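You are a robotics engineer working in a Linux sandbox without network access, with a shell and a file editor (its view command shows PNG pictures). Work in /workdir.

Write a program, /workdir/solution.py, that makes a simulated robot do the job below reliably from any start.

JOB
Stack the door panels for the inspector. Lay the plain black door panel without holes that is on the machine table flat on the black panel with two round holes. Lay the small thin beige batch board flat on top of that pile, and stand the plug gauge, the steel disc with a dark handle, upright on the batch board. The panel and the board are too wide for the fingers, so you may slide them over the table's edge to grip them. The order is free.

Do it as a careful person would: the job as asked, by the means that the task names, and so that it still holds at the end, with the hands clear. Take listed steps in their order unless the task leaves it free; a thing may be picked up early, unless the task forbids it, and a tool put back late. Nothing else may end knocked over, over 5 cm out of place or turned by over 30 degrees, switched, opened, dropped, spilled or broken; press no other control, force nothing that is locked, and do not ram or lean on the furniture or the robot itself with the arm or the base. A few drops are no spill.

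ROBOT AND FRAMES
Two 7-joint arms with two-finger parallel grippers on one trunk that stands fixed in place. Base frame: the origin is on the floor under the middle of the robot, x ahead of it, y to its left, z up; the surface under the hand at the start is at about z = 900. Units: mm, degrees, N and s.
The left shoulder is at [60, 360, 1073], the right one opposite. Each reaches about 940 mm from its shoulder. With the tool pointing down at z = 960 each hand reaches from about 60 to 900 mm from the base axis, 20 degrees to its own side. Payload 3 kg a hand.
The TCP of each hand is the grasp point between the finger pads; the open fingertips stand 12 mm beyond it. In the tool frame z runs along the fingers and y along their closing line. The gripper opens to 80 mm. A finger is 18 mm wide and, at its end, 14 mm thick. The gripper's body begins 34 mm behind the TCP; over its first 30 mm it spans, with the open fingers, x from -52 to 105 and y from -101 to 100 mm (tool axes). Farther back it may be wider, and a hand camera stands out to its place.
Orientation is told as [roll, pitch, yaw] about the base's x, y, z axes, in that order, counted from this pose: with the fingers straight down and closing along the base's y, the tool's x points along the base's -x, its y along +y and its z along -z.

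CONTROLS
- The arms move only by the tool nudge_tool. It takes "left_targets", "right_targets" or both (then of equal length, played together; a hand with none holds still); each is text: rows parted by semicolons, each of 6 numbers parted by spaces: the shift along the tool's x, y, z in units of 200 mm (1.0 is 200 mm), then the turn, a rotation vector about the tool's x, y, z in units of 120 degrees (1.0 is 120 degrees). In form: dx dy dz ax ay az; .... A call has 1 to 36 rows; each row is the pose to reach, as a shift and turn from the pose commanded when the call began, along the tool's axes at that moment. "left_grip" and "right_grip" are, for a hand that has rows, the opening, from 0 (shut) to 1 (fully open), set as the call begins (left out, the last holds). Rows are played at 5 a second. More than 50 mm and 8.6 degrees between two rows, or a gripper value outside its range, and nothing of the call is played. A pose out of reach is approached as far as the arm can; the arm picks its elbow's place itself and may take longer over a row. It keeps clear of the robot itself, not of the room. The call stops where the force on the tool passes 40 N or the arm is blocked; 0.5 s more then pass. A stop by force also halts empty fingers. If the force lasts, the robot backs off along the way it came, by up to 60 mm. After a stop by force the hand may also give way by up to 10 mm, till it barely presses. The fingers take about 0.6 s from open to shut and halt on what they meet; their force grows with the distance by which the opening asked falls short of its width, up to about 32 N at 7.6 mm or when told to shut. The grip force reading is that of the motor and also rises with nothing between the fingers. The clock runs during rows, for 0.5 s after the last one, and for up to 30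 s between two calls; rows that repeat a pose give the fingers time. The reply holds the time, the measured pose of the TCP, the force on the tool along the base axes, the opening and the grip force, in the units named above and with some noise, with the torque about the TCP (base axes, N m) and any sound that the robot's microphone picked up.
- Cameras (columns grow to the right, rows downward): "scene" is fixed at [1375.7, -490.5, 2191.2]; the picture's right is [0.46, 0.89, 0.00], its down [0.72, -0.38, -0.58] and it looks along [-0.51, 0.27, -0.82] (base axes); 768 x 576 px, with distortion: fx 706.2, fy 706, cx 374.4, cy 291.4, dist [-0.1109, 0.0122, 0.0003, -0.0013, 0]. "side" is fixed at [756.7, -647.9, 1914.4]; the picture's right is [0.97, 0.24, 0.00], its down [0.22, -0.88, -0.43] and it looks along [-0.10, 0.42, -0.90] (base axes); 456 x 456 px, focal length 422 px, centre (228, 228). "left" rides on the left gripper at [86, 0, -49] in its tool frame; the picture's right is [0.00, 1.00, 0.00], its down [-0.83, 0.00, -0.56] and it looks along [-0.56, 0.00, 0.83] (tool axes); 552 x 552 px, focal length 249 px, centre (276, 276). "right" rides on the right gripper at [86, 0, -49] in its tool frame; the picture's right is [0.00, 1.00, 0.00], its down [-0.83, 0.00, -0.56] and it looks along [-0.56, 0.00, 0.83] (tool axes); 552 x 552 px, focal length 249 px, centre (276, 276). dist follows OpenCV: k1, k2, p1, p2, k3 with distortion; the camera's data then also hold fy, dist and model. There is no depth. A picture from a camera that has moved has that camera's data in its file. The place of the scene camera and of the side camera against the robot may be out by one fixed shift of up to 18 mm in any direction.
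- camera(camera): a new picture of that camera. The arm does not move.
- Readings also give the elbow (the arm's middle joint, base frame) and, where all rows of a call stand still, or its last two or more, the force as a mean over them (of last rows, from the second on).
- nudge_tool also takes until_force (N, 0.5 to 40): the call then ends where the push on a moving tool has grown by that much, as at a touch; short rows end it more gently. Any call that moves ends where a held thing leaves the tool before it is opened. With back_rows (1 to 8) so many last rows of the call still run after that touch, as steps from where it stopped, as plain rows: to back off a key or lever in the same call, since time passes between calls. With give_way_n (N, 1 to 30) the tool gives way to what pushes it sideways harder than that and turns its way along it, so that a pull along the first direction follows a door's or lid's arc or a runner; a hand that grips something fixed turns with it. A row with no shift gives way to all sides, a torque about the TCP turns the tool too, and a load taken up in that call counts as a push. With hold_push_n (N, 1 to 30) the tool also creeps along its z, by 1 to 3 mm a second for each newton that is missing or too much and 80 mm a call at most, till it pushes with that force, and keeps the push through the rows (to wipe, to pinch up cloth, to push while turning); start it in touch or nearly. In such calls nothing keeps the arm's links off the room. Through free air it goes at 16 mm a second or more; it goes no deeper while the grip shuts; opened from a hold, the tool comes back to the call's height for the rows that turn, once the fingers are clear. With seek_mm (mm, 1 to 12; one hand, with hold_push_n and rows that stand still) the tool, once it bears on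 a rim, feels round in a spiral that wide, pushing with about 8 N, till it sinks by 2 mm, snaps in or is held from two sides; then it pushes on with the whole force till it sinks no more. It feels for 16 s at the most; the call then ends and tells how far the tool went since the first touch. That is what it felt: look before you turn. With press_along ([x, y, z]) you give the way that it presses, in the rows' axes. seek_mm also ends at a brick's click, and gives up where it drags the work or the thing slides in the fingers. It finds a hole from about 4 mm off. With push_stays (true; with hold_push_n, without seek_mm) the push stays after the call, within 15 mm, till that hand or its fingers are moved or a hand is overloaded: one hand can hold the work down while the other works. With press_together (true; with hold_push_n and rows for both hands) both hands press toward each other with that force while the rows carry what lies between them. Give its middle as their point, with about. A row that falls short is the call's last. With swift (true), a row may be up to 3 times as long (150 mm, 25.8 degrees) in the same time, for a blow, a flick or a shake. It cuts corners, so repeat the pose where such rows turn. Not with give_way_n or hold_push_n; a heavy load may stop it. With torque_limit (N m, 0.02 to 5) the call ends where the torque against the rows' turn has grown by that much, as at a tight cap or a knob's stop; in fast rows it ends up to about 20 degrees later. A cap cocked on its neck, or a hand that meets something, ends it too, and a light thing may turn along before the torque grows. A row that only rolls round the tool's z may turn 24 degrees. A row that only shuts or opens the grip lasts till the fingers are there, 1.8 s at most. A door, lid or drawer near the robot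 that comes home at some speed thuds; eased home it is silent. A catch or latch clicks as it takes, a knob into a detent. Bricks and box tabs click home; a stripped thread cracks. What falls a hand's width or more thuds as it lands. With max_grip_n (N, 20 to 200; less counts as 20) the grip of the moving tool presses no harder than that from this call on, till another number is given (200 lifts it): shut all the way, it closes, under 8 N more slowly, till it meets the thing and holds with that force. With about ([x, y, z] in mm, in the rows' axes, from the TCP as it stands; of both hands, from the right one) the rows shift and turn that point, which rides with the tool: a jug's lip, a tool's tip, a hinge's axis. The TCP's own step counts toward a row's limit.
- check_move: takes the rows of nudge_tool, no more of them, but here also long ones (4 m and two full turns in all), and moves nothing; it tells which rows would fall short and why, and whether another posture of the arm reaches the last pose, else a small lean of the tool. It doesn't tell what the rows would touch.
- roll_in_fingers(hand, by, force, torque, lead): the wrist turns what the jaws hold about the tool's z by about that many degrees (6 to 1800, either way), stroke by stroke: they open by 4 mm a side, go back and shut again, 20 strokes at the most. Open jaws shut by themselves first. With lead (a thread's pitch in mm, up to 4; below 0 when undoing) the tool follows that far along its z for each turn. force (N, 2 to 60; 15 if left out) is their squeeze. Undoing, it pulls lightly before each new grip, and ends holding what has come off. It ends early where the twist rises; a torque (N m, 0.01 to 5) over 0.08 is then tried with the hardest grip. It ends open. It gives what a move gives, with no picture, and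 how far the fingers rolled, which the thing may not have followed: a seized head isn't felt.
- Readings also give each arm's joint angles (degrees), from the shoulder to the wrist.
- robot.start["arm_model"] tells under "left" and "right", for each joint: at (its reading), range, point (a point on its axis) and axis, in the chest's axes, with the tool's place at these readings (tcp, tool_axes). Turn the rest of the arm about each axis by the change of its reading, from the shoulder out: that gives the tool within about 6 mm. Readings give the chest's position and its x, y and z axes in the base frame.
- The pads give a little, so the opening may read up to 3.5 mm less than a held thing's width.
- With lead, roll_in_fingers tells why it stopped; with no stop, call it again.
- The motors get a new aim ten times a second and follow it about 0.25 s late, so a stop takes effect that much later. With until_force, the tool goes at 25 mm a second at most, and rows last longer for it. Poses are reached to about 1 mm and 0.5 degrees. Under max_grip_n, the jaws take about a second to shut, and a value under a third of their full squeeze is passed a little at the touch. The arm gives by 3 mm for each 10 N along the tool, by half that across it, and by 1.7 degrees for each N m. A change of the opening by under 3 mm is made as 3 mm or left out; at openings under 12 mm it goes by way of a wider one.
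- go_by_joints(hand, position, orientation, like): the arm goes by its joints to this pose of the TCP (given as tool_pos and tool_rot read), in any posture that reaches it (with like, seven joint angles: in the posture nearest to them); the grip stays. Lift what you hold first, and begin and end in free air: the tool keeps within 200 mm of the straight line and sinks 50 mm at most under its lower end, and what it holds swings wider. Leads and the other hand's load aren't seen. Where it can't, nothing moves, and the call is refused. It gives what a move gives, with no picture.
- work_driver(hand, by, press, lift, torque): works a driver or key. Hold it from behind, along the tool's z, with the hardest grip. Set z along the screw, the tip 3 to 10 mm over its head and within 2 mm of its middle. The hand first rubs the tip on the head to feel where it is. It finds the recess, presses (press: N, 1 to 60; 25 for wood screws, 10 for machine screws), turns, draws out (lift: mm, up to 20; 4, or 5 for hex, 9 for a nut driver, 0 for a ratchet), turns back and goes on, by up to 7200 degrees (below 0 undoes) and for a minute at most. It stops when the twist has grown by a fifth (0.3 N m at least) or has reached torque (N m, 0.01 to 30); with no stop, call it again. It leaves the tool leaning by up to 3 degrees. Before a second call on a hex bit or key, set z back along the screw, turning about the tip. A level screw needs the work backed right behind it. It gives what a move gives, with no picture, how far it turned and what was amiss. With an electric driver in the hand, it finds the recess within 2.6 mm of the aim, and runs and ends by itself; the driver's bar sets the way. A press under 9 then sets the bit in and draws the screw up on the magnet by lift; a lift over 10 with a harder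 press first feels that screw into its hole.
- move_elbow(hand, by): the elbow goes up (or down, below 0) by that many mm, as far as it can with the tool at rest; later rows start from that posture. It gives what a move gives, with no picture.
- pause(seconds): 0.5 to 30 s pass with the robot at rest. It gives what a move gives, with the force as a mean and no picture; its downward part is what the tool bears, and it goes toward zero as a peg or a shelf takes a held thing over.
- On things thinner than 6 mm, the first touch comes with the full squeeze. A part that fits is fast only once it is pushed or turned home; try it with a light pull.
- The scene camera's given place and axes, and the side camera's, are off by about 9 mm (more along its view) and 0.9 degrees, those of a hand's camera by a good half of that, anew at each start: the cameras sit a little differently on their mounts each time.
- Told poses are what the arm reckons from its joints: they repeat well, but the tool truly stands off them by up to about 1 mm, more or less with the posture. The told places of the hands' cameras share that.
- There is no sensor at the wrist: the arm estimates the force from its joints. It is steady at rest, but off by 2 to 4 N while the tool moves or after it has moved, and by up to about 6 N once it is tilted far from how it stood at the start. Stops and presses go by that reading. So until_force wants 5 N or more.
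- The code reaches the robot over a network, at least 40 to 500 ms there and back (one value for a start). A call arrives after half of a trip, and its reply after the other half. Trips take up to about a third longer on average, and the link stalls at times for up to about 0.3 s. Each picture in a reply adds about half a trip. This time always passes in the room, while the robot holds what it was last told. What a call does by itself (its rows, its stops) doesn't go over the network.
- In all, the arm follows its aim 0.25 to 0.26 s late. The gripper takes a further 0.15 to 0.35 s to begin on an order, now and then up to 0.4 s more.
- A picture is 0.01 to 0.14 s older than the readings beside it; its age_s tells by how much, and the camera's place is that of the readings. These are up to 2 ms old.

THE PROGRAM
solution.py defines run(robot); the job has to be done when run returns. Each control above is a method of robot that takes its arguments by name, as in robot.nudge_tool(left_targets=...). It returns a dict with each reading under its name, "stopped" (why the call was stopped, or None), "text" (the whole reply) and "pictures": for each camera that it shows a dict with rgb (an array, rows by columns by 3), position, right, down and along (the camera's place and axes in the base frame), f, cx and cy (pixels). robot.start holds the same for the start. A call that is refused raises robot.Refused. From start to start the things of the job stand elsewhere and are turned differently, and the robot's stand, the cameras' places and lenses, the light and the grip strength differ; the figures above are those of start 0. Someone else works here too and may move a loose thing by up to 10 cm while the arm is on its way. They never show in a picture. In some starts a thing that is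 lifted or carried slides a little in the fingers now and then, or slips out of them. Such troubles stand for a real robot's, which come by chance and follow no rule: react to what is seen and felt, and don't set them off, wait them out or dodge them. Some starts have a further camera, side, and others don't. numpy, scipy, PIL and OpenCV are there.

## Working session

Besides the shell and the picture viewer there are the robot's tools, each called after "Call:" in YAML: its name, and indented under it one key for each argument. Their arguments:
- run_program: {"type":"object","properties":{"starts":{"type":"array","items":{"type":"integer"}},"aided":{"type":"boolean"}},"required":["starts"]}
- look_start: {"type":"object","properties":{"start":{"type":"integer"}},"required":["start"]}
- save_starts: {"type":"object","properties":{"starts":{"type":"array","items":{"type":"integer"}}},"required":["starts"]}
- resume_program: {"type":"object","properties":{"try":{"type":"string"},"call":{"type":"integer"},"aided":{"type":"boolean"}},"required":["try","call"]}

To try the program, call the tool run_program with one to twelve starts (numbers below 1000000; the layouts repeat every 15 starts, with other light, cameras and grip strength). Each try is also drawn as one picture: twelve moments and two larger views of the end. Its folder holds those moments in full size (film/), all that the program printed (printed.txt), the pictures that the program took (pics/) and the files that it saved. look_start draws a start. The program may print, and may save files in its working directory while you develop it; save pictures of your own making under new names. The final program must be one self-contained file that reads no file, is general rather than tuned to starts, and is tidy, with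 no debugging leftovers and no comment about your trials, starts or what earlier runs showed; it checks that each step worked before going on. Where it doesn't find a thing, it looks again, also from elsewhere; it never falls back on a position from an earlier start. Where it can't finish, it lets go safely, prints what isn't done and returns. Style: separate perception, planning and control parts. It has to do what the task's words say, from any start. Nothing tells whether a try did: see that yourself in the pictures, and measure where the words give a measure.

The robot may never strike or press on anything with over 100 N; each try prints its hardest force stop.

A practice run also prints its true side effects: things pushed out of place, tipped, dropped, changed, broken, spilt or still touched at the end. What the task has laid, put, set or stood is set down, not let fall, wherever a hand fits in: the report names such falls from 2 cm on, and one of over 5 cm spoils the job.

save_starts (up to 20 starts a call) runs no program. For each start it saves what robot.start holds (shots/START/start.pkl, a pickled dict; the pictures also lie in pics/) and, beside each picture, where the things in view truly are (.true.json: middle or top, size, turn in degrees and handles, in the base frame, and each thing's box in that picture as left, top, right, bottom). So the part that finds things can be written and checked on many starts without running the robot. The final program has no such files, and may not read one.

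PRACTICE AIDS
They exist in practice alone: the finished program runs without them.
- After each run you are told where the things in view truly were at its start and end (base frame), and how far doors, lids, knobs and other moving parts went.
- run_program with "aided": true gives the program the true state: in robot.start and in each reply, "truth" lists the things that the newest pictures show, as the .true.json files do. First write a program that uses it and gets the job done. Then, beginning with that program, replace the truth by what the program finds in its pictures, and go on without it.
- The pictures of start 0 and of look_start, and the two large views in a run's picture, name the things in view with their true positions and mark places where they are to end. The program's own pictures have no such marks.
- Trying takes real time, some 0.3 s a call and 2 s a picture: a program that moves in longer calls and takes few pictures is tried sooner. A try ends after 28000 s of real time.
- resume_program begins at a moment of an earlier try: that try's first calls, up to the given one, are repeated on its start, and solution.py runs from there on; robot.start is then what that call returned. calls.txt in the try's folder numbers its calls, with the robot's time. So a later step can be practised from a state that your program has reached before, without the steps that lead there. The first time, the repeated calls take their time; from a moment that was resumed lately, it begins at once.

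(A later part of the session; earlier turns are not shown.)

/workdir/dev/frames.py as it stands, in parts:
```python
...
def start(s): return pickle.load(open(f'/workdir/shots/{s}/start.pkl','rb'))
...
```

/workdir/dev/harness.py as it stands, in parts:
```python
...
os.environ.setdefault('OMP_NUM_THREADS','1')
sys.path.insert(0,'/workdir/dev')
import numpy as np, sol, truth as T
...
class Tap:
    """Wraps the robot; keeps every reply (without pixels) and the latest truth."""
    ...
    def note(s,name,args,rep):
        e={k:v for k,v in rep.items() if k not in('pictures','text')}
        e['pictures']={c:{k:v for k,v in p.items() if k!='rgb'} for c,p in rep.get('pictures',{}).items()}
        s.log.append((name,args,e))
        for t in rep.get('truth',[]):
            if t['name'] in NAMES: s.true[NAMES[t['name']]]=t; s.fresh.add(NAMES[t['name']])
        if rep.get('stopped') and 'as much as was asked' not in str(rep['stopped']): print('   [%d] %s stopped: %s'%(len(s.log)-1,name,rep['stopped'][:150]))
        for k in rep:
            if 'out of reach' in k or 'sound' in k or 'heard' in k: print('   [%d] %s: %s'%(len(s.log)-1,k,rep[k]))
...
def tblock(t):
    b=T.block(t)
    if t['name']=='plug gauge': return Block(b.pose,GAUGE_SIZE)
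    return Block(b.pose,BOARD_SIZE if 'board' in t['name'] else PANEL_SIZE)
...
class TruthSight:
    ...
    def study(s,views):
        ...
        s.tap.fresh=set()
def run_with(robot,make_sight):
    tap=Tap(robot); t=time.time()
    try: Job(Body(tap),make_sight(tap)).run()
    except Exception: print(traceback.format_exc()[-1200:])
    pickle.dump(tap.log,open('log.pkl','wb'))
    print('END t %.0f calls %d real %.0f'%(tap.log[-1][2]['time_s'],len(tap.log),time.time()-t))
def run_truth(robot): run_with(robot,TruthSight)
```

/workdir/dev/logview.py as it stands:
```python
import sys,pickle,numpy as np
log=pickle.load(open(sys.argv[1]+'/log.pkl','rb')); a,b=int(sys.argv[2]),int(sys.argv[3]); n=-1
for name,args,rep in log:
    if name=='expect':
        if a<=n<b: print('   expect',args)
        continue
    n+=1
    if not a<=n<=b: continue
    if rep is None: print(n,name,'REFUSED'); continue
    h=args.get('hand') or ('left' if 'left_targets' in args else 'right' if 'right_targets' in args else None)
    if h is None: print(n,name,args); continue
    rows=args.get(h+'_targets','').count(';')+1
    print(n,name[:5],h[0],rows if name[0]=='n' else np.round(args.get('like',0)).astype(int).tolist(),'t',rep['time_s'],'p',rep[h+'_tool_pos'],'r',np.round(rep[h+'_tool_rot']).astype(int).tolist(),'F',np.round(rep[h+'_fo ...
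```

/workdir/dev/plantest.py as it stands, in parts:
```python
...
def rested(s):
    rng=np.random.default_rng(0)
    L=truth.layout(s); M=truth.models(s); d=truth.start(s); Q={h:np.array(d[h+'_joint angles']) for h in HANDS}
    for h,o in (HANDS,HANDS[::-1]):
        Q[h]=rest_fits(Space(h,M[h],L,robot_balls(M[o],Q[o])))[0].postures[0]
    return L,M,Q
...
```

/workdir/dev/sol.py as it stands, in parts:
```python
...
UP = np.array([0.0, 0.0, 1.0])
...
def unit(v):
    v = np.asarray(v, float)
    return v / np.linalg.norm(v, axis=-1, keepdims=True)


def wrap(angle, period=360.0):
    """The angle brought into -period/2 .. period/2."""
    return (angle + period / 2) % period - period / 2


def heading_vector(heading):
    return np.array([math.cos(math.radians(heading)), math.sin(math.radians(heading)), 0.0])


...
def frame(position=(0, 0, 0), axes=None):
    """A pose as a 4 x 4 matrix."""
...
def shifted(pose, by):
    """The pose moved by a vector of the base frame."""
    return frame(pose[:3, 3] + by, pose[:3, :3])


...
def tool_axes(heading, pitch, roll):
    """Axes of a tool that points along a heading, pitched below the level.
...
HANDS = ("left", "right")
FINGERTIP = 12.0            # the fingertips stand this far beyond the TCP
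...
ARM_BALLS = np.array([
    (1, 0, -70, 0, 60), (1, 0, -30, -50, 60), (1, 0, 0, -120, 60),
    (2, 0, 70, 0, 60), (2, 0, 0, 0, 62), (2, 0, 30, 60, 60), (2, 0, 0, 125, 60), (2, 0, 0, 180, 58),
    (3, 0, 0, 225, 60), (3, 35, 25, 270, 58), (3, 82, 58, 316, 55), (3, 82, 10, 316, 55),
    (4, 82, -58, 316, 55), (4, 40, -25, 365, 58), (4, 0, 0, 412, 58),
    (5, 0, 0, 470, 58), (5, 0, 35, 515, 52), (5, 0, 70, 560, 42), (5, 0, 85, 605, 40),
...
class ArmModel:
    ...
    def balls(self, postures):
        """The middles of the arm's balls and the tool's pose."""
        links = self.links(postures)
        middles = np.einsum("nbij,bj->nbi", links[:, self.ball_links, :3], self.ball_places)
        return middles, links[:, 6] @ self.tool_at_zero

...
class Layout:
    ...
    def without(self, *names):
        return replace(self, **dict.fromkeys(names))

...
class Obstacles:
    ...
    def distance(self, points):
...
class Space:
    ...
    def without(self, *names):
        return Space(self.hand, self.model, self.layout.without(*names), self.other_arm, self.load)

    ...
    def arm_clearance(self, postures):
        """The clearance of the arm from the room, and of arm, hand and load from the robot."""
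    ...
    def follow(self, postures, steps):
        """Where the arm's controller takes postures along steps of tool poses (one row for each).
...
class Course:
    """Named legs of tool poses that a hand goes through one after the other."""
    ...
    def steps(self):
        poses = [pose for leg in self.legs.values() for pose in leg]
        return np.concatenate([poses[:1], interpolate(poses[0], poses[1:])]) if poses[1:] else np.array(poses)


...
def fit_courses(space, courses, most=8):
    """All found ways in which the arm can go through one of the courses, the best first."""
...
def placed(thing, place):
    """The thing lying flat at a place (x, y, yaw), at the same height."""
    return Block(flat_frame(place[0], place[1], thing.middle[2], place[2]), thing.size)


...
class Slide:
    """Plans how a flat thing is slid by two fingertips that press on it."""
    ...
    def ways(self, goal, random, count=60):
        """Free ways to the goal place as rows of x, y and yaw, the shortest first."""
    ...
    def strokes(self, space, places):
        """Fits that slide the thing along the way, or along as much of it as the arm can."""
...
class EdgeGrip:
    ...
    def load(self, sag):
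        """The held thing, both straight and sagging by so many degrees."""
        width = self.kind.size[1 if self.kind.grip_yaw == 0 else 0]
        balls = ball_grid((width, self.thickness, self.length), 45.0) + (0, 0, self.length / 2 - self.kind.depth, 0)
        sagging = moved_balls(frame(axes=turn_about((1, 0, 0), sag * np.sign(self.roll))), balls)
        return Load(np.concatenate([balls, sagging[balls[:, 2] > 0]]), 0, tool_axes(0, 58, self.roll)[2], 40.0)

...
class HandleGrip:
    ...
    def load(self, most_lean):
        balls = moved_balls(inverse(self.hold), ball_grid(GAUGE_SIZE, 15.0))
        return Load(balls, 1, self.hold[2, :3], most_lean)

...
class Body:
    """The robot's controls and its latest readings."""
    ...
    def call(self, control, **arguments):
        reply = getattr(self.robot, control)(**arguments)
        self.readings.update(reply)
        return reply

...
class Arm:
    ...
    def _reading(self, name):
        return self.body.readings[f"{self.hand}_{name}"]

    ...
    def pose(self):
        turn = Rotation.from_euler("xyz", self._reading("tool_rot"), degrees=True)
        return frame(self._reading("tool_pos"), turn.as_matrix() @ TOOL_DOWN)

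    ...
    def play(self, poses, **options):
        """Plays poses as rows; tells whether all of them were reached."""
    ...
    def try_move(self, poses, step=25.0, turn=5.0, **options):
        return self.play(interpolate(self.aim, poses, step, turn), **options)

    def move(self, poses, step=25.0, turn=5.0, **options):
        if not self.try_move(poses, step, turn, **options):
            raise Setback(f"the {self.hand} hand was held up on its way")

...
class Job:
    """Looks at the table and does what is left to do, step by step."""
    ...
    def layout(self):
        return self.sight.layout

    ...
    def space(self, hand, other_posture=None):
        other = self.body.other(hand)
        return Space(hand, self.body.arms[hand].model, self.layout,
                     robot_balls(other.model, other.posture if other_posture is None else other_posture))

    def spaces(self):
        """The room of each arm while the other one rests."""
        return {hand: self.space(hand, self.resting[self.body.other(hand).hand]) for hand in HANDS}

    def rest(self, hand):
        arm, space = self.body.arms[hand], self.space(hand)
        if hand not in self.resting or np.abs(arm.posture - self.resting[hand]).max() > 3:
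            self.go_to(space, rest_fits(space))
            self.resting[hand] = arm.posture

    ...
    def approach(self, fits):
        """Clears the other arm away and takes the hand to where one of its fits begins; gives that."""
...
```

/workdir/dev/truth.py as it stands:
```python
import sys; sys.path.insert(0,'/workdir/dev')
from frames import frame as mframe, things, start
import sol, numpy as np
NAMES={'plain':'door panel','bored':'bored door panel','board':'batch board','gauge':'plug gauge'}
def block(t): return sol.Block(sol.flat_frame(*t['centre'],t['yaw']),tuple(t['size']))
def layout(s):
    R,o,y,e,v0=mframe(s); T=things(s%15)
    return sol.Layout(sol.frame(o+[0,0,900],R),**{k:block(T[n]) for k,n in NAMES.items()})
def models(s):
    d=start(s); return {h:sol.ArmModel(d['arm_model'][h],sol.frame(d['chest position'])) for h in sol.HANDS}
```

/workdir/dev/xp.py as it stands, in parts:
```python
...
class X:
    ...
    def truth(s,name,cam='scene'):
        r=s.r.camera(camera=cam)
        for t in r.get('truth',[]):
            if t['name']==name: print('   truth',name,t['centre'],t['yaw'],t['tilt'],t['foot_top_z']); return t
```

View /workdir/runs/014_start0/film.png

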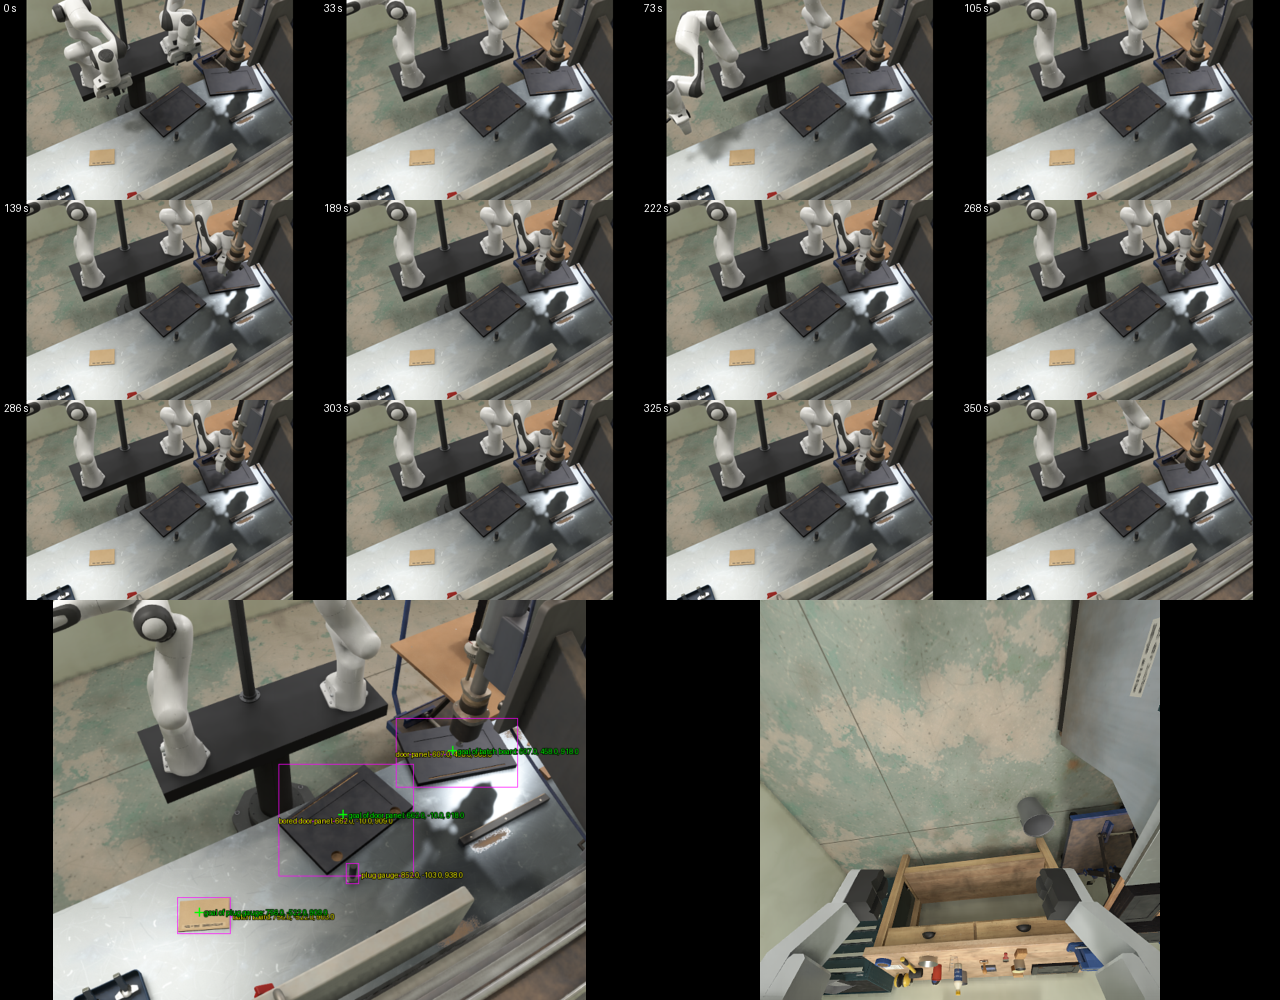

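```bash
cd /workdir; export OMP_NUM_THREADS=1 OPENBLAS_NUM_THREADS=1; cat > dev/dbg1.py <<'EOF'
import truth,sol,pickle,numpy as np
from sol import *
import plantest
log=[e for e in pickle.load(open('/workdir/runs/014_start0/log.pkl','rb')) if e[0]!='expect']
L=truth.layout(0); M=truth.models(0); L=replace(L,plain=placed(L.plain,(607,458,-105)))
r=log[98][2]; Q={h:np.array(r[h+'_joint angles']) for h in HANDS}
print(M['left'].low,M['left'].high)
S=plantest.spaces(L,M,Q); sl=Slide(L,'plain'); rng=np.random.default_rng(0)
way=next(sl.ways(np.array([593,458,75.]),rng)); fits=sl.strokes(S['left'],way)
for f in fits[:6]:
    print(f.cost,f.clearance,np.round(f.postures[0]),np.round(f.course.steps[0][:3,3]))
    sp=S['left'].without('plain')
    print(sp.follow(f.postures[:1],f.course.steps[None])[1], sp.follow(Q['left'][None],f.course.steps[None])[1])
print(S['left'].arm_clearance(Q['left'][None]))
for n in (66,71,72,75,82,88):
    q=np.array([log[n][2]['left_joint angles']]); a,t=M['left'].balls(q); print(n,S['left'].without('plain').arm_clearance(q),np.round(S['left'].room.distance(a[0])-ARM_BALLS[:,4]).astype(int)[8:])
EOF
cd dev; python3 dbg1.py
```

```text
[-164.  -99. -164.    6. -164.  -33. -209.] [164.  99. 164. 174. 164. 179. 119.]
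6.0 35.66154479980469 [ 17.   7. -31. 132.  32.  37.  97.] [597. 468. 960.]
[[50.44682312 35.6615448  35.6615448  35.6615448 ]] [[-inf -inf -inf -inf]]
6.0 70.001220703125 [ -95.   25.   81.  137.  -33.   27. -185.] [594. 461. 960.]
[[70.0012207  70.0012207  70.0012207  62.61926814]] [[-inf -inf -inf -inf]]
6.0 70.01699829101562 [  82.  -67.  -88.  132.  -77.   59. -161.] [594. 461. 960.]
[[70.01699829 70.01699829 70.01699829 70.01699829]] [[-inf -inf -inf -inf]]
6.0 47.98858083326559 [  87.  -20. -101.  138.  -25.   25. -191.] [594. 461. 960.]
[[47.98858071 47.98858071 47.98858071 34.22211063]] [[-inf -inf -inf -inf]]
6.0 29.94336986909127 [  62.    8.  -70.  140.   15.   20. -185.] [594. 455. 960.]
[[59.54457092 29.94337027 29.94337027        -inf]] [[59.54463196 35.39154616 35.39154616        -inf]]
6.0 57.03187561035156 [ -96.   59.   92.  133.  -81.   59. -125.] [594. 455. 960.]
[[59.54457092 57.03187561 57.03187561 57.03187561]] [[59.54463196 35.39154616 35.39154616        -inf]]
[59.08102417]
66 [28.] [473 437 383 394 407 334 269 227 206 192 173 149 102 114  81  46  54  56
  63]
71 [41.2] [458 418 361 372 387 314 248 209 195 189 176 143 102 110  79  56  54  61
  73]
72 [57.2] [483 449 396 409 426 353 288 253 239 233 222 190 132 131 132 105  95  97
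  75]
75 [52.] [499 476 428 440 456 383 317 279 259 246 228 206 162 165 140  92 102  97
 100]
82 [47.89263916] [466 433 382 386 395 325 262 227 195 170 152 127  88 120  87  67  58  58
  66]
88 [56.4] [462 427 376 379 387 319 257 227 197 178 164 136 107 127 107  87  78  84
  76]
```

```bash
cd /workdir; python3 - <<'EOF'
p='/workdir/dev/harness.py'; s=open(p).read()
s=s.replace('''def run_with(robot,make_sight):
    tap=Tap(robot); t=time.time()
    try: Job(Body(tap),make_sight(tap)).run()
    except Exception: print(traceback.format_exc()[-1200:])
    pickle.dump(tap.log,open('log.pkl','wb'))
    print('END t %.0f calls %d real %.0f'%(tap.log[-1][2]['time_s'],len(tap.log),time.time()-t))
''','''def run_with(robot,make_sight,body=lambda job:job.run()):
    import contextlib
    tap=Tap(robot); t=time.time(); err=''
    with open('notes.txt','w',buffering=1) as f, contextlib.redirect_stdout(f):
        try: body(Job(Body(tap),make_sight(tap)))
        except Exception: err=traceback.format_exc(); print(err)
    pickle.dump(tap.log,open('log.pkl','wb'))
    txt=open('notes.txt').read()
    print('END calls %d real %.0f steps %d setbacks %d %s'%(len(tap.log),time.time()-t,txt.count('STEP'),txt.count('Setback:'),err[-200:]))
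''')
open(p,'w').write(s)
EOF
cat > solution.py <<'EOF'
import sys
sys.path.insert(0, '/workdir/dev')
from harness import *
def body(job):
    job.sight.study(job.body.robot.start["pictures"])
    job.rest('left')
    arm=job.body.arms['right']; sign=1
    for pitch,roll,opening,head,direction,depth,step in [(90,0,80,0,0,7.5,10),(90,0,80,0,0,7.5,4),(72,0,80,0,0,7.5,10),(72,0,80,0,0,7.5,10),(72,0,80,0,90,7.5,10),(72,0,80,0,90,7.5,4),(72,0,80,0,0,12,10),(72,0,80,0,0,12,10),(82,0,80,0,0,7.5,10),(82,0,80,0,0,7.5,10),(56,0,80,0,0,7,10),(56,0,80,0,0,7,10),(72,180,80,0,0,7.5,10),(72,180,80,0,0,7.5,10),(72,0,0,0,0,7.5,10),(72,0,0,0,0,7.5,10)]:
        b=job.layout.bored
        axes=tool_axes(head+20,pitch,roll)
        rise=FINGERTIP*math.sin(math.radians(pitch))+9*math.cos(math.radians(pitch))
        touch=frame(b.middle+(9-2.4+rise)*UP-FINGERTIP*axes[:,2]*(1,1,0),axes)
        by=sign*50*heading_vector(direction+20); sign=-sign
        c=Course({"hover":[shifted(touch,30*UP)],"touch":[touch],"slide":[shifted(touch,by)],"leave":[shifted(touch,by+30*UP)]},0,opening)
        sp=job.space('right'); fits=fit_courses(sp.without('bored'),[c])
        if not fits: print('no fit'); continue
        job.approach(fits)
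        arm.move([shifted(touch,6*UP)],step=5); arm.move([shifted(touch,-depth*UP)],step=.8); F0=arm._reading('force'); z=arm.pose[2,3]-touch[2,3]
        arm.move([shifted(touch,by-depth*UP)],step=step); F=arm._reading('force'); d=arm.pose[:3,3]-arm.aim[:3,3]
        arm.move([shifted(touch,by+3*UP)],step=4); arm.move(c.legs['leave'],step=12)
        rep=job.body.call('camera',camera='scene'); t=job.body.robot.true['bored']; new=tblock(t); job.sight.layout=replace(job.layout,bored=new)
        print(pitch,roll,opening,'dir',direction,-sign,'depth',depth,'step',step,'z %.1f'%z,F0,F,np.round(d,1),'moved %.0f of 50, side %.0f turn %.0f'%((new.middle-b.middle)@unit(by),(new.middle-b.middle)@np.cross(UP,unit(by)),wrap(new.yaw-b.yaw,180)))
def run(robot): run_with(robot,TruthSight,body)
EOF
```

```text
(no output)
```

Call:
run_program:
  starts: [0]
  aided: true

```text
start 0: the program ran to its end; ended at 20 s after 12 calls; force stops 1, the hardest at 40 N; side effects: none; picture: runs/015_start0/film.png
truly, at the start (base frame, mm): door panel middle [654.0, 456.0, 909.0], turned -112.0 degrees; bored door panel middle [662.0, -10.0, 909.0], turned 102.0 degrees; batch board middle [756.0, -522.0, 903.0], turned -113.0 degrees; plug gauge middle [852.0, -103.0, 938.0], turned -107.0 degrees; second cup bit middle [696.0, 359.0, 1102.0], turned to 0.0 degrees (shut 0.0, open 360.0); second boring head middle [694.0, 359.0, 1290.0], slid to -0.0 (shut 0.0, open 192.0); second depth wheel middle [650.0, 359.0, 1398.0], turned to 180.0 degrees (shut 0.0, open 180.0)
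truly, at the end (base frame, mm): door panel middle [654.0, 456.0, 909.0], turned -112.0 degrees; bored door panel middle [662.0, -10.0, 909.0], turned 102.0 degrees; batch board middle [756.0, -522.0, 903.0], turned -113.0 degrees; plug gauge middle [852.0, -103.0, 938.0], turned -107.0 degrees; second cup bit middle [696.0, 359.0, 1102.0], turned to 0.0 degrees (shut 0.0, open 360.0)
truly, parts that move: second cup bit turns from 0 (shut) to 360 (open) degrees: 0 at the start, 0 to 0 on the way, 0 at the end; second boring head slides from 0 (shut) to 192 (open) mm: -0 at the start, -0 to -0 on the way, -0 at the end; second depth wheel turns from 0 (shut) to 180 (open) degrees: 180 at the start, 180 to 180 on the way, 180 at the end
END calls 13 real 15 steps 0 setbacks 1 ^^^^^^^^^^^^^^^^^^^^^^^^^^^^^^^^^
  File "/workdir/dev/sol.py", line 1388, in move
    raise Setback(f"the {self.hand} hand was held up on its way")
sol.Setback: the right hand was held up on its way
```

```bash
cd /workdir; cat runs/015_start0/notes.txt
```

```text
layout 0
   [12] nudge_tool stopped: stopped in row 14 (right hand): the force on the tool passed its limit at 40 N (the readings are from after the stop); the commanded pose is now the m
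Traceback (most recent call last):
  File "/workdir/dev/harness.py", line 57, in run_with
    try: body(Job(Body(tap),make_sight(tap)))
         ~~~~^^^^^^^^^^^^^^^^^^^^^^^^^^^^^^^^
  File "solution.py", line 18, in body
    arm.move([shifted(touch,6*UP)],step=5); arm.move([shifted(touch,-depth*UP)],step=.8); F0=arm._reading('force'); z=arm.pose[2,3]-touch[2,3]
                                            ~~~~~~~~^^^^^^^^^^^^^^^^^^^^^^^^^^^^^^^^^^^^
  File "/workdir/dev/sol.py", line 1388, in move
    raise Setback(f"the {self.hand} hand was held up on its way")
sol.Setback: the right hand was held up on its way
```

```bash
cd /workdir; python3 dev/logview.py runs/015_start0 8 12 | cut -c1-200; cat > solution.py <<'EOF'
import sys
sys.path.insert(0, '/workdir/dev')
from harness import *
def body(job):
    job.sight.study(job.body.robot.start["pictures"])
    job.rest('left')
    arm=job.body.arms['right']; sign=1
    for pitch,roll,opening,head,direction,depth,step,hold in [(90,0,80,0,0,0,10,10),(90,0,80,0,0,0,10,14),(72,0,80,0,0,0,10,12),(72,0,80,0,0,0,10,12),(72,0,80,0,90,0,10,12),(72,0,80,0,90,0,4,12),(72,0,80,0,0,0,10,18),(72,0,80,0,0,0,10,18),(82,0,80,0,0,0,10,12),(82,0,80,0,0,0,10,12),(56,0,80,0,0,0,10,12),(56,0,80,0,0,0,10,12),(72,180,80,0,0,0,10,12),(72,180,80,0,0,0,10,12),(72,0,0,0,0,0,10,12),(72,0,0,0,0,0,10,12),
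         (90,0,80,0,0,7.5,10,0),(72,0,80,0,0,7.5,10,0),(72,0,80,0,0,7.5,10,0),(90,0,80,0,0,4,10,0)]:
        b=job.layout.bored
        axes=tool_axes(head+20,pitch,roll)
        rise=FINGERTIP*math.sin(math.radians(pitch))+9*math.cos(math.radians(pitch))
        touch=frame(b.middle+(9-2.4+rise)*UP-FINGERTIP*axes[:,2]*(1,1,0),axes)
        by=sign*50*heading_vector(direction+20); sign=-sign
        c=Course({"hover":[shifted(touch,30*UP)],"touch":[touch],"slide":[shifted(touch,by)],"leave":[shifted(touch,by+30*UP)]},0,opening)
        sp=job.space('right'); fits=fit_courses(sp.without('bored'),[c])
        if not fits: print('no fit'); continue
        job.approach(fits)
        kw=dict(hold_push_n=hold,press_along=(axes.T@-UP).tolist()) if hold else {}
        arm.move([shifted(touch,(1 if hold else 6)*UP)],step=5)
        if hold: ok=arm.play(np.array([arm.aim]*8),**kw)
        else:
            fs=[]; ok=True
            for dd in (0,2,4,6,7.5):
                if dd<=depth and ok: ok=arm.try_move([shifted(touch,-dd*UP)],step=.8); fs.append((round(arm._reading('force')[2]),round(arm.pose[2,3]-touch[2,3],1)))
            print(fs)
        F0=arm._reading('force'); z=arm.pose[2,3]-touch[2,3]
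        ok2=ok and arm.try_move([shifted(arm.aim,by)],step=step,**kw); F=arm._reading('force'); d=arm.pose[:3,3]-arm.aim[:3,3]
        arm.move([shifted(arm.aim,(depth+10)*UP)],step=4); print('   after lift',np.round(arm.pose[:3,3]-arm.aim[:3,3],1)); arm.aim=arm.pose; arm.move([shifted(arm.aim,25*UP)],step=12)
        rep=job.body.call('camera',camera='scene'); t=job.body.robot.true['bored']; new=tblock(t); job.sight.layout=replace(job.layout,bored=new)
        print(pitch,roll,opening,'dir',direction,-sign,'depth',depth,'hold',hold,'step',step,ok,ok2,'z %.1f'%z,F0,F,np.round(d,1),'moved %.0f of 50, side %.0f turn %.0f'%((new.middle-b.middle)@unit(by),(new.middle-b.middle)@np.cross(UP,unit(by)),wrap(new.yaw-b.yaw,180)))
def run(robot): run_with(robot,TruthSight,body)
EOF
```

```text
8 nudge r 5 t 13.2 p [639.3, -192.1, 1057.0] r [-7, 2, 11] F [2, -2, 2] w 80.0 q [8, 12, 11, 104, -10, 67, 12] 
9 go_by r [-1, 34, 36, 91, -24, 63, 23] t 14.7 p [661.9, -41.5, 971.7] r [-2, 1, 19] F [0, -2, 2] w 80.0 q [0, 34, 34, 91, -23, 63, 22] 
10 nudge r 1 t 15.5 p [662.1, -10.0, 957.6] r [0, 0, 20] F [1, 1, 2] w 80.0 q [3, 37, 34, 88, -23, 62, 23] 
11 nudge r 5 t 17.1 p [661.9, -9.7, 933.8] r [0, 0, 20] F [1, -2, 2] w 80.0 q [4, 39, 33, 89, -24, 59, 24] 
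12 nudge r 17 t 20.5 p [661.9, -9.4, 927.1] r [0, 0, 20] F [0, 0, 2] w 80.0 q [4, 40, 33, 90, -24, 58, 24] stopped in row 14 (right hand): the force on the tool passed its limit at 40 N (the readings 
```

Call:
run_program:
  starts: [0]
  aided: true

```text
start 0: the program ran to its end; ended at 31 s after 20 calls; force stops 2, the hardest at 40 N; side effects: none; picture: runs/016_start0/film.png
truly, at the start (base frame, mm): door panel middle [654.0, 456.0, 909.0], turned -112.0 degrees; bored door panel middle [662.0, -10.0, 909.0], turned 102.0 degrees; batch board middle [756.0, -522.0, 903.0], turned -113.0 degrees; plug gauge middle [852.0, -103.0, 938.0], turned -107.0 degrees; second cup bit middle [696.0, 359.0, 1102.0], turned to 0.0 degrees (shut 0.0, open 360.0); second boring head middle [694.0, 359.0, 1290.0], slid to -0.0 (shut 0.0, open 192.0); second depth wheel middle [650.0, 359.0, 1398.0], turned to 180.0 degrees (shut 0.0, open 180.0)
truly, at the end (base frame, mm): door panel middle [654.0, 456.0, 909.0], turned -112.0 degrees; bored door panel middle [620.0, -25.0, 909.0], turned 102.0 degrees; batch board middle [756.0, -522.0, 903.0], turned -113.0 degrees; plug gauge middle [852.0, -103.0, 938.0], turned -107.0 degrees; second cup bit middle [696.0, 359.0, 1102.0], turned to 0.0 degrees (shut 0.0, open 360.0)
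truly, parts that move: second cup bit turns from 0 (shut) to 360 (open) degrees: 0 at the start, 0 to 0 on the way, 0 at the end; second boring head slides from 0 (shut) to 192 (open) mm: -0 at the start, -0 to -0 on the way, -0 at the end; second depth wheel turns from 0 (shut) to 180 (open) degrees: 180 at the start, 180 to 180 on the way, 180 at the end
END calls 21 real 27 steps 0 setbacks 1 ^^^^^^^^^^^^^^^^^^^^^^^^^^^^^^^^^
  File "/workdir/dev/sol.py", line 1388, in move
    raise Setback(f"the {self.hand} hand was held up on its way")
sol.Setback: the right hand was held up on its way
```

```bash
cd /workdir; cut -c1-200 runs/016_start0/notes.txt
```

```text
layout 0
   [12] nudge_tool stopped: stopped in row 4 (right hand): the force on the tool passed its limit at 40 N (the readings are from after the stop); the commanded pose is now the me
   after lift [0.5 1.  0.1]
90 0 80 dir 0 1 depth 0 hold 10 step 10 False False z -0.3 [-0.1, -0.4, 3.9] [-0.1, -0.4, 3.9] [0. 0. 0.] moved 0 of 50, side 0 turn 0
   [20] nudge_tool stopped: stopped in row 3 (right hand): the force on the tool passed its limit at 40 N (the readings are from after the stop); the commanded pose is now the me
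Traceback (most recent call last):
  File "/workdir/dev/harness.py", line 57, in run_with
    try: body(Job(Body(tap),make_sight(tap)))
         ~~~~^^^^^^^^^^^^^^^^^^^^^^^^^^^^^^^^
  File "solution.py", line 29, in body
    arm.move([shifted(arm.aim,(depth+10)*UP)],step=4); print('   after lift',np.round(arm.pose[:3,3]-arm.aim[:3,3],1)); arm.aim=arm.pose; arm.move([shifted(arm.aim,25*UP)],step=12)
    ~~~~~~~~^^^^^^^^^^^^^^^^^^^^^^^^^^^^^^^^^^^^^^^^^
  File "/workdir/dev/sol.py", line 1388, in move
    raise Setback(f"the {self.hand} hand was held up on its way")
sol.Setback: the right hand was held up on its way
```

```bash
cd /workdir; python3 dev/logview.py runs/016_start0 11 21 | cut -c1-150; cat > solution.py <<'EOF'
import sys
sys.path.insert(0, '/workdir/dev')
from harness import *
def body(job):
    job.sight.study(job.body.robot.start["pictures"])
    job.rest('left')
    arm=job.body.arms['right']
    for pitch,opening,name in [(90,80,'bored'),(90,0,'bored'),(80,80,'bored'),(72,80,'bored'),(90,40,'bored'),(90,80,'table'),(90,44,'board')]:
        b=job.layout.bored
        axes=tool_axes(20,pitch,0)
        rise=FINGERTIP*math.sin(math.radians(pitch))+9*math.cos(math.radians(pitch))
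        top={'bored':b.middle+6.6*UP,'table':np.array([680,-300,900.]),'board':job.layout.board.middle+3*UP}[name]
        touch=frame(top+rise*UP-FINGERTIP*axes[:,2]*(1,1,0),axes)
        c=Course({"hover":[shifted(touch,30*UP)],"touch":[shifted(touch,2*UP)]},0,opening)
        sp=job.space('right'); fits=fit_courses(sp.without('bored'),[c])
        job.approach(fits)
        arm.move([shifted(touch,2*UP)],step=5)
        out=[]
        for dd in (-1,0,1,2,3,4,5,6,7,8):
            ok=arm.try_move([shifted(touch,-dd*UP)],step=.5)
            out.append('%d:%.1f,%.0f%s'%(dd,arm.pose[2,3]-touch[2,3],arm._reading('force')[2],'' if ok else '!'))
            if not ok: break
        print(pitch,opening,name,' '.join(out))
        for k in range(3):
            if arm.try_move([shifted(touch,25*UP)],step=4): break
def run(robot): run_with(robot,TruthSight,body)
EOF
```

```text
11 nudge r 6 t 18.9 p [661.4, -10.4, 928.8] r [0, 0, 20] F [2, 0, 2] w 80.0 q [4, 39, 33, 90, -24, 58, 24] 
12 nudge r 8 t 20.3 p [661.6, -10.1, 927.3] r [0, 0, 20] F [0, 0, 4] w 80.0 q [4, 39, 33, 90, -24, 58, 24] stopped in row 4 (right hand): the force on
13 nudge r 3 t 22.3 p [662.1, -9.1, 937.4] r [0, 0, 20] F [0, -1, 0] w 80.0 q [4, 39, 33, 89, -24, 59, 23] 
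14 nudge r 3 t 23.5 p [661.8, -9.2, 961.7] r [0, 0, 20] F [0, 0, 0] w 80.0 q [4, 37, 34, 88, -22, 62, 23] 
15 camera {'camera': 'scene'}
16 nudge r 1 t 24.4 p [662.2, -10.3, 956.8] r [0, 0, 20] F [2, 0, 2] w 80.0 q [4, 37, 34, 89, -22, 61, 23] 
17 nudge r 6 t 26.2 p [661.5, -10.2, 928.4] r [0, 0, 20] F [2, -2, 3] w 80.0 q [4, 39, 32, 90, -24, 58, 23] 
18 nudge r 8 t 28.4 p [662.2, -9.6, 927.1] r [0, 0, 20] F [0, -3, 13] w 80.0 q [4, 39, 32, 90, -24, 58, 23] 
19 nudge r 5 t 30.0 p [616.9, -25.4, 927.3] r [0, 0, 20] F [4, 1, 13] w 80.0 q [1, 31, 34, 103, -22, 52, 24] 
20 nudge r 3 t 31.1 p [615.3, -26.2, 927.2] r [0, 0, 20] F [-3, -2, 4] w 80.0 q [1, 31, 34, 103, -21, 52, 24] stopped in row 3 (right hand): the force
```

Call:
run_program:
  starts: [0]
  aided: true

```text
start 0: the program ran to its end; ended at 137 s after 106 calls; force stops 0; side effects: none; picture: runs/017_start0/film.png
truly, at the start (base frame, mm): door panel middle [654.0, 456.0, 909.0], turned -112.0 degrees; bored door panel middle [662.0, -10.0, 909.0], turned 102.0 degrees; batch board middle [756.0, -522.0, 903.0], turned -113.0 degrees; plug gauge middle [852.0, -103.0, 938.0], turned -107.0 degrees; second cup bit middle [696.0, 359.0, 1102.0], turned to 0.0 degrees (shut 0.0, open 360.0); second boring head middle [694.0, 359.0, 1290.0], slid to -0.0 (shut 0.0, open 192.0); second depth wheel middle [650.0, 359.0, 1398.0], turned to 180.0 degrees (shut 0.0, open 180.0)
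truly, at the end (base frame, mm): door panel middle [654.0, 456.0, 909.0], turned -112.0 degrees; bored door panel middle [662.0, -10.0, 909.0], turned 102.0 degrees; batch board middle [756.0, -522.0, 903.0], turned -113.0 degrees; plug gauge middle [852.0, -103.0, 938.0], turned -107.0 degrees; hinge arm middle [847.0, -779.0, 940.0], turned to -0.0 degrees (shut 0.0, open 100.0); cup hinge middle [865.0, -778.0, 910.0], turned -88.0 degrees; hinge arm middle [925.0, -779.0, 940.0], turned to -0.0 degrees (shut 0.0, open 100.0); cup hinge middle [943.0, -778.0, 910.0], turned -86.0 degrees; hinge arm middle [847.0, -861.0, 940.0], turned to -0.0 degrees (shut 0.0, open 100.0); cup hinge middle [865.0, -862.0, 910.0], turned -93.0 degrees; hinge tray middle [955.0, -820.0, 914.0], turned -90.0 degrees; emergency stop button middle [1083.0, -470.0, 1090.0], slid to 0.0 (shut 0.0, open 12.0); air valve lever middle [1087.0, -591.0, 1120.0], turned to 90.0 degrees (shut 0.0, open 90.0); drill head switch middle [1099.0, -395.0, 1085.0], turned to 0.0 degrees (shut 0.0, open 90.0); second head switch middle [1099.0, -335.0, 1085.0], turned to 90.0 degrees (shut 0.0, open 90.0); mains switch middle [1100.0, -465.0, 1175.0], turned to 90.0 degrees (shut 0.0, open 90.0)
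truly, parts that move: second cup bit turns from 0 (shut) to 360 (open) degrees: 0 at the start, 0 to 0 on the way, 0 at the end; second boring head slides from 0 (shut) to 192 (open) mm: -0 at the start, -0 to -0 on the way, -0 at the end; second depth wheel turns from 0 (shut) to 180 (open) degrees: 180 at the start, 180 to 180 on the way, 180 at the end; motor start button slides from 0 (shut) to 5 (open) mm: -0 at the start, -0 to -0 on the way, -0 at the end; motor stop button slides from 0 (shut) to 5 (open) mm: -0 at the start, -0 to -0 on the way, -0 at the end; first head switch turns from 0 (shut) to 90 (open) degrees: 90 at the start, 90 to 90 on the way, 90 at the end; bore button slides from 0 (shut) to 5 (open) mm: -0 at the start, -0 to -0 on the way, -0 at the end; second head switch turns from 0 (shut) to 90 (open) degrees: 90 at the start, 90 to 90 on the way, 90 at the end
END calls 107 real 109 steps 0 setbacks 0
```

```bash
cd /workdir; cut -c1-200 runs/017_start0/notes.txt
```

```text
layout 0
90 80 bored -1:0.6,4 0:-0.4,4 1:-0.7,6 2:-0.7,7 3:-0.7,9 4:-0.7,11 5:-0.7,13 6:-0.7,15 7:-0.4,16 8:-0.4,18
90 0 bored -1:0.8,4 0:0.0,4 1:-0.4,5 2:-0.4,6 3:-0.4,7 4:-0.4,10 5:-0.4,12 6:-0.4,13 7:-0.4,15 8:-0.4,16
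80 80 bored -1:0.9,2 0:-0.2,2 1:-0.3,3 2:-0.4,6 3:-0.4,8 4:-0.4,9 5:-0.4,11 6:-0.3,9 7:-0.3,14 8:-0.3,16
72 80 bored -1:0.8,1 0:-0.4,2 1:-0.5,4 2:-0.5,6 3:-0.5,8 4:-0.5,10 5:-0.5,12 6:-0.5,13 7:-0.5,15 8:-0.5,17
90 40 bored -1:0.3,3 0:-0.4,3 1:-0.5,5 2:-0.5,7 3:-0.5,8 4:-0.5,10 5:-0.5,12 6:-0.5,14 7:-0.5,15 8:-0.5,17
90 80 table -1:1.0,3 0:0.3,4 1:0.3,6 2:0.3,8 3:0.3,10 4:0.3,12 5:0.3,14 6:0.3,16 7:0.3,18 8:0.3,19
90 44 board -1:1.5,3 0:0.2,4 1:0.0,6 2:0.0,8 3:0.0,10 4:0.0,11 5:0.0,13 6:0.0,14 7:0.0,16 8:0.0,18
```

```bash
cd /workdir; cat > solution.py <<'EOF'
import sys
sys.path.insert(0, '/workdir/dev')
from harness import *
def body(job):
    job.sight.study(job.body.robot.start["pictures"])
    job.rest('left')
    arm=job.body.arms['right']; sign=1
    tests=[]
    for pitch,roll,opening,direction,depth,step in [(90,0,80,0,7.5,10),(90,0,80,90,7.5,10),(87,0,80,0,7.5,10),(82,0,80,0,7.5,10),(72,0,80,0,7.5,10),(72,0,80,90,7.5,10),(72,0,80,0,7.5,3),(72,0,80,0,12,10),(72,0,80,0,4,10),(56,0,80,0,7,10),(72,180,80,0,7.5,10),(72,0,0,0,7.5,10),(72,90,0,0,7.5,10),(72,90,80,0,7.5,10)]:
      for k in range(2):
        b=job.layout.bored
        axes=tool_axes(20,pitch,roll)
        rise=FINGERTIP*math.sin(math.radians(pitch))+(9 if roll!=90 else 14+opening/2)*math.cos(math.radians(pitch))
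        touch=frame(b.middle+(9-2.4+rise)*UP-FINGERTIP*axes[:,2]*(1,1,0)+(roll==90)*(opening/2+7)*heading_vector(20),axes)
        by=sign*50*heading_vector(direction+20); sign=-sign
        c=Course({"hover":[shifted(touch,30*UP)],"touch":[touch],"slide":[shifted(touch,by)],"leave":[shifted(touch,by+30*UP)]},0,opening)
        sp=job.space('right'); fits=fit_courses(sp.without('bored'),[c])
        if not fits: print('no fit'); continue
        job.approach(fits)
        arm.move([shifted(touch,4*UP)],step=5); stops=[0,0,0]
        while stops[0]<4 and not arm.try_move([shifted(touch,-depth*UP)],step=.8): stops[0]+=1
        F0=arm._reading('force'); z=arm.pose[2,3]-touch[2,3]
        ok2=arm.try_move([shifted(arm.aim,by)],step=step); F=arm._reading('force'); d=arm.pose[:3,3]-arm.aim[:3,3]; stops[1]=int(not ok2)
        up=shifted(arm.aim,(depth+25)*UP)
        while stops[2]<4 and not arm.try_move([up],step=4): stops[2]+=1
        rep=job.body.call('camera',camera='side'); t=job.body.robot.true['bored']; new=tblock(t); job.sight.layout=replace(job.layout,bored=new)
        print(pitch,roll,opening,'dir',direction,-sign,'depth',depth,'step',step,stops,'z %.1f'%z,round(F0[2]),np.round(F).astype(int),np.round(d,1),'moved %.0f side %.0f turn %.0f'%((new.middle-b.middle)@unit(by),(new.middle-b.middle)@np.cross(UP,unit(by)),wrap(new.yaw-b.yaw,180)))
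    job.rest('right')
def run(robot): run_with(robot,TruthSight,body)
EOF
```

```text
(no output)
```

Call:
run_program:
  starts: [0]
  aided: true

```text
start 0: the program ran to its end; ended at 251 s after 144 calls; force stops 13, the hardest at 96 N; side effects: bored door tipped; bored door on the floor; bored door was pushed out of place; bored door was dropped, not set down; picture: runs/018_start0/film.png
truly, at the start (base frame, mm): door panel middle [654.0, 456.0, 909.0], turned -112.0 degrees; bored door panel middle [662.0, -10.0, 909.0], turned 102.0 degrees; batch board middle [756.0, -522.0, 903.0], turned -113.0 degrees; plug gauge middle [852.0, -103.0, 938.0], turned -107.0 degrees; second cup bit middle [696.0, 359.0, 1102.0], turned to 0.0 degrees (shut 0.0, open 360.0); second boring head middle [694.0, 359.0, 1290.0], slid to -0.0 (shut 0.0, open 192.0); second depth wheel middle [650.0, 359.0, 1398.0], turned to 180.0 degrees (shut 0.0, open 180.0)
truly, at the end (base frame, mm): door panel middle [654.0, 456.0, 909.0], turned -112.0 degrees; bored door panel middle [504.0, 29.0, 168.0], turned 180.0 degrees; batch board middle [756.0, -522.0, 903.0], turned -113.0 degrees; plug gauge middle [859.0, -102.0, 938.0], turned -106.0 degrees
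truly, parts that move: second cup bit turns from 0 (shut) to 360 (open) degrees: 0 at the start, 0 to 0 on the way, 0 at the end; second boring head slides from 0 (shut) to 192 (open) mm: -0 at the start, -0 to -0 on the way, -0 at the end; second depth wheel turns from 0 (shut) to 180 (open) degrees: 180 at the start, 180 to 180 on the way, 180 at the end; bore button slides from 0 (shut) to 5 (open) mm: -0 at the start, -0 to -0 on the way, -0 at the end; motor start button slides from 0 (shut) to 5 (open) mm: -0 at the start, -0 to -0 on the way, -0 at the end; hinge arm turns from 0 (shut) to 100 (open) degrees: -0 at the start, -0 to -0 on the way, -0 at the end; hinge arm turns from 0 (shut) to 100 (open) degrees: -0 at the start, -0 to -0 on the way, -0 at the end; hinge arm turns from 0 (shut) to 100 (open) degrees: -0 at the start, -0 to -0 on the way, -0 at the end
END calls 145 real 203 steps 0 setbacks 0
```

```bash
cd /workdir; grep -v "stopped" runs/018_start0/notes.txt | cut -c1-200
```

```text
layout 0
90 0 80 dir 0 1 depth 7.5 step 10 [1, 0, 0] z -0.4 15 [-3 -6 14] [0.7 0.3 7.1] moved 46 side -1 turn -1
90 0 80 dir 0 -1 depth 7.5 step 10 [0, 0, 0] z -0.5 15 [ 3  0 14] [1.7 0.8 7.2] moved 46 side 0 turn 0
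90 0 80 dir 90 1 depth 7.5 step 10 [0, 0, 0] z -0.5 16 [ 3 -5 14] [ 1.8 -0.6  7.2] moved 41 side -1 turn 0
90 0 80 dir 90 -1 depth 7.5 step 10 [0, 0, 0] z -0.3 16 [ 1  4 13] [-0.6  2.8  6.9] moved 40 side 0 turn 0
87 0 80 dir 0 1 depth 7.5 step 10 [0, 0, 0] z -0.4 14 [-3 -4 14] [-0.4  0.5  7.1] moved 40 side 0 turn 0
87 0 80 dir 0 -1 depth 7.5 step 10 [1, 0, 0] z -0.3 21 [ 4  0 16] [1.1 1.  7.1] moved 35 side -0 turn 0
82 0 80 dir 0 1 depth 7.5 step 10 [1, 1, 0] z -0.4 14 [1 0 3] [0. 0. 0.] moved 1 side -0 turn 0
82 0 80 dir 0 -1 depth 7.5 step 10 [0, 0, 0] z -0.2 15 [ 7  1 16] [2.8 1.2 7.1] moved 28 side -0 turn 0
72 0 80 dir 0 1 depth 7.5 step 10 [0, 1, 0] z -0.5 14 [-2 -1  3] [0. 0. 0.] moved 3 side -0 turn 0
72 0 80 dir 0 -1 depth 7.5 step 10 [0, 0, 0] z -0.4 16 [ 6  1 15] [2.4 1.4 7.3] moved 28 side -0 turn -2
72 0 80 dir 90 1 depth 7.5 step 10 [0, 0, 0] z -0.5 17 [ 1 -8 19] [ 0.8 -0.8  7.2] moved 12 side -1 turn 0
72 0 80 dir 90 -1 depth 7.5 step 10 [0, 0, 0] z -0.6 15 [-3  6 14] [-0.6  3.   7.1] moved 11 side 1 turn 0
72 0 80 dir 0 1 depth 7.5 step 3 [0, 0, 0] z -0.5 15 [-8 -5 19] [-0.9  0.7  7. ] moved 17 side 0 turn 1
72 0 80 dir 0 -1 depth 7.5 step 3 [0, 0, 0] z -0.4 16 [ 5  1 13] [2.2 1.  7.1] moved 9 side -0 turn 0
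72 0 80 dir 0 1 depth 12 step 10 [0, 1, 0] z -0.4 26 [ 2 -1  4] [0. 0. 0.] moved 5 side 1 turn 0
72 0 80 dir 0 -1 depth 12 step 10 [0, 0, 0] z -0.4 26 [ 8  2 24] [ 3.4  2.3 11.6] moved 36 side -1 turn -1
72 0 80 dir 0 1 depth 4 step 10 [0, 1, 0] z -0.5 12 [ 1 -1  3] [0. 0. 0.] moved 2 side 0 turn 0
72 0 80 dir 0 -1 depth 4 step 10 [0, 0, 0] z -0.5 12 [6 1 9] [1.  1.  3.6] moved 24 side -0 turn 0
56 0 80 dir 0 1 depth 7 step 10 [0, 1, 0] z -0.5 17 [-2 -1  3] [0. 0. 0.] moved 0 side 0 turn 0
   [135] heard: thud
56 0 80 dir 0 -1 depth 7 step 10 [3, 1, 1] z -0.8 17 [-15   2   0] [0. 0. 0.] moved 49 side -86 turn 81
no fit
no fit
no fit
no fit
no fit
no fit
no fit
no fit
```

```bash
cd /workdir; grep "stopped" runs/018_start0/notes.txt | cut -c1-110; python3 dev/logview.py runs/018_start0 118 138 | cut -c1-125
```

```text
   [12] nudge_tool stopped: stopped in row 14 (right hand): the force on the tool passed its limit at 40 N (th
   [43] nudge_tool stopped: stopped in row 10 (right hand): the force on the tool passed its limit at 40 N (th
   [50] nudge_tool stopped: stopped in row 9 (right hand): the force on the tool passed its limit at 40 N (the
   [52] nudge_tool stopped: stopped in row 2 (right hand): the force on the tool passed its limit at 40 N (the
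   [64] nudge_tool stopped: stopped in row 3 (right hand): the force on the tool passed its limit at 40 N (the
   [100] nudge_tool stopped: stopped in row 3 (right hand): the force on the tool passed its limit at 40 N (th
   [112] nudge_tool stopped: stopped in row 3 (right hand): the force on the tool passed its limit at 40 N (th
   [125] nudge_tool stopped: stopped in row 2 (right hand): the force on the tool passed its limit at 40 N (th
   [130] nudge_tool stopped: stopped in row 9 (right hand): the force on the tool passed its limit at 40 N (th
   [131] nudge_tool stopped: stopped in row 6 (right hand): the force on the tool passed its limit at 40 N (th
   [132] nudge_tool stopped: stopped in row 4 (right hand): the force on the tool passed its limit at 40 N (th
   [134] nudge_tool stopped: stopped in row 5 (right hand): the force on the tool passed its limit at 96 N (th
   [135] nudge_tool stopped: stopped in row 8 (right hand): the force on the tool passed its limit at 44 N (th
118 nudge r 5 t 209.0 p [552.5, -44.4, 929.4] r [0, -18, 20] F [6, 1, 9] w 80.0 q [-24, 23, 55, 129, -49, 27, 48] 
119 nudge r 8 t 211.2 p [551.6, -45.8, 954.5] r [0, -18, 20] F [-1, -1, -1] w 80.0 q [-28, 20, 60, 129, -43, 29, 44] 
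120 camera {'camera': 'side'}
121 nudge r 4 t 212.8 p [577.3, -42.6, 959.0] r [-1, -29, 21] F [0, -1, -1] w 80.0 q [-20, 18, 49, 128, -60, 19, 58] 
122 go_by r [1, 14, 26, 130, -65, 9, 67] t 214.3 p [572.4, -37.3, 960.9] r [0, -34, 20] F [1, 0, 0] w 80.0 q [2, 14, 25, 130,
123 nudge r 6 t 216.1 p [572.8, -36.7, 934.8] r [0, -34, 20] F [3, 1, 0] w 80.0 q [6, 17, 21, 128, -75, 9, 76] 
124 nudge r 14 t 219.5 p [572.0, -37.4, 930.1] r [0, -34, 20] F [2, -1, 17] w 80.0 q [6, 18, 20, 127, -76, 8, 77] 
125 nudge r 5 t 220.3 p [572.4, -37.0, 930.3] r [0, -34, 20] F [-2, -1, 3] w 80.0 q [6, 18, 21, 127, -75, 8, 76] stopped in r
126 nudge r 8 t 222.5 p [572.6, -37.6, 962.2] r [0, -34, 20] F [0, 0, 1] w 80.0 q [2, 13, 25, 130, -63, 9, 65] 
127 camera {'camera': 'side'}
128 nudge r 1 t 223.5 p [572.6, -37.4, 960.0] r [0, -34, 20] F [0, 1, 1] w 80.0 q [3, 14, 24, 130, -64, 9, 66] 
129 nudge r 6 t 225.3 p [572.6, -37.5, 934.4] r [0, -34, 20] F [-1, 1, 2] w 80.0 q [6, 17, 20, 128, -74, 8, 75] 
130 nudge r 14 t 227.7 p [572.5, -37.9, 930.0] r [0, -34, 20] F [2, 1, 1] w 80.0 q [6, 17, 20, 128, -75, 8, 76] stopped in ro
131 nudge r 9 t 229.4 p [571.8, -37.5, 930.1] r [0, -34, 20] F [0, 1, 1] w 80.0 q [6, 17, 20, 128, -75, 8, 76] stopped in row
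132 nudge r 9 t 230.7 p [572.6, -38.2, 930.2] r [0, -34, 20] F [0, 1, 2] w 80.0 q [6, 17, 20, 128, -75, 8, 76] stopped in row
133 nudge r 9 t 233.1 p [572.3, -37.3, 929.8] r [0, -34, 20] F [2, -1, 17] w 80.0 q [6, 18, 20, 127, -75, 8, 76] 
134 nudge r 5 t 235.1 p [514.8, -48.9, 929.5] r [-2, -34, 20] F [-15, 2, 0] w 78.8 q [9, 10, 19, 136, -84, 8, 88] stopped in 
135 nudge r 8 t 237.7 p [522.3, -51.5, 957.8] r [-1, -34, 20] F [0, 1, 1] w 80.0 q [7, 6, 21, 138, -68, 7, 73] stopped in row
136 nudge r 3 t 238.9 p [514.5, -49.6, 961.5] r [-2, -34, 20] F [1, -1, -2] w 80.0 q [8, 5, 21, 139, -70, 8, 76] 
137 camera {'camera': 'side'}
138 nudge r 9 t 241.7 p [619.7, -362.4, 1027.2] r [-16, -34, -7] F [2, 1, 1] w 80.0 q [-6, -3, 6, 137, -56, 24, 60] 
```

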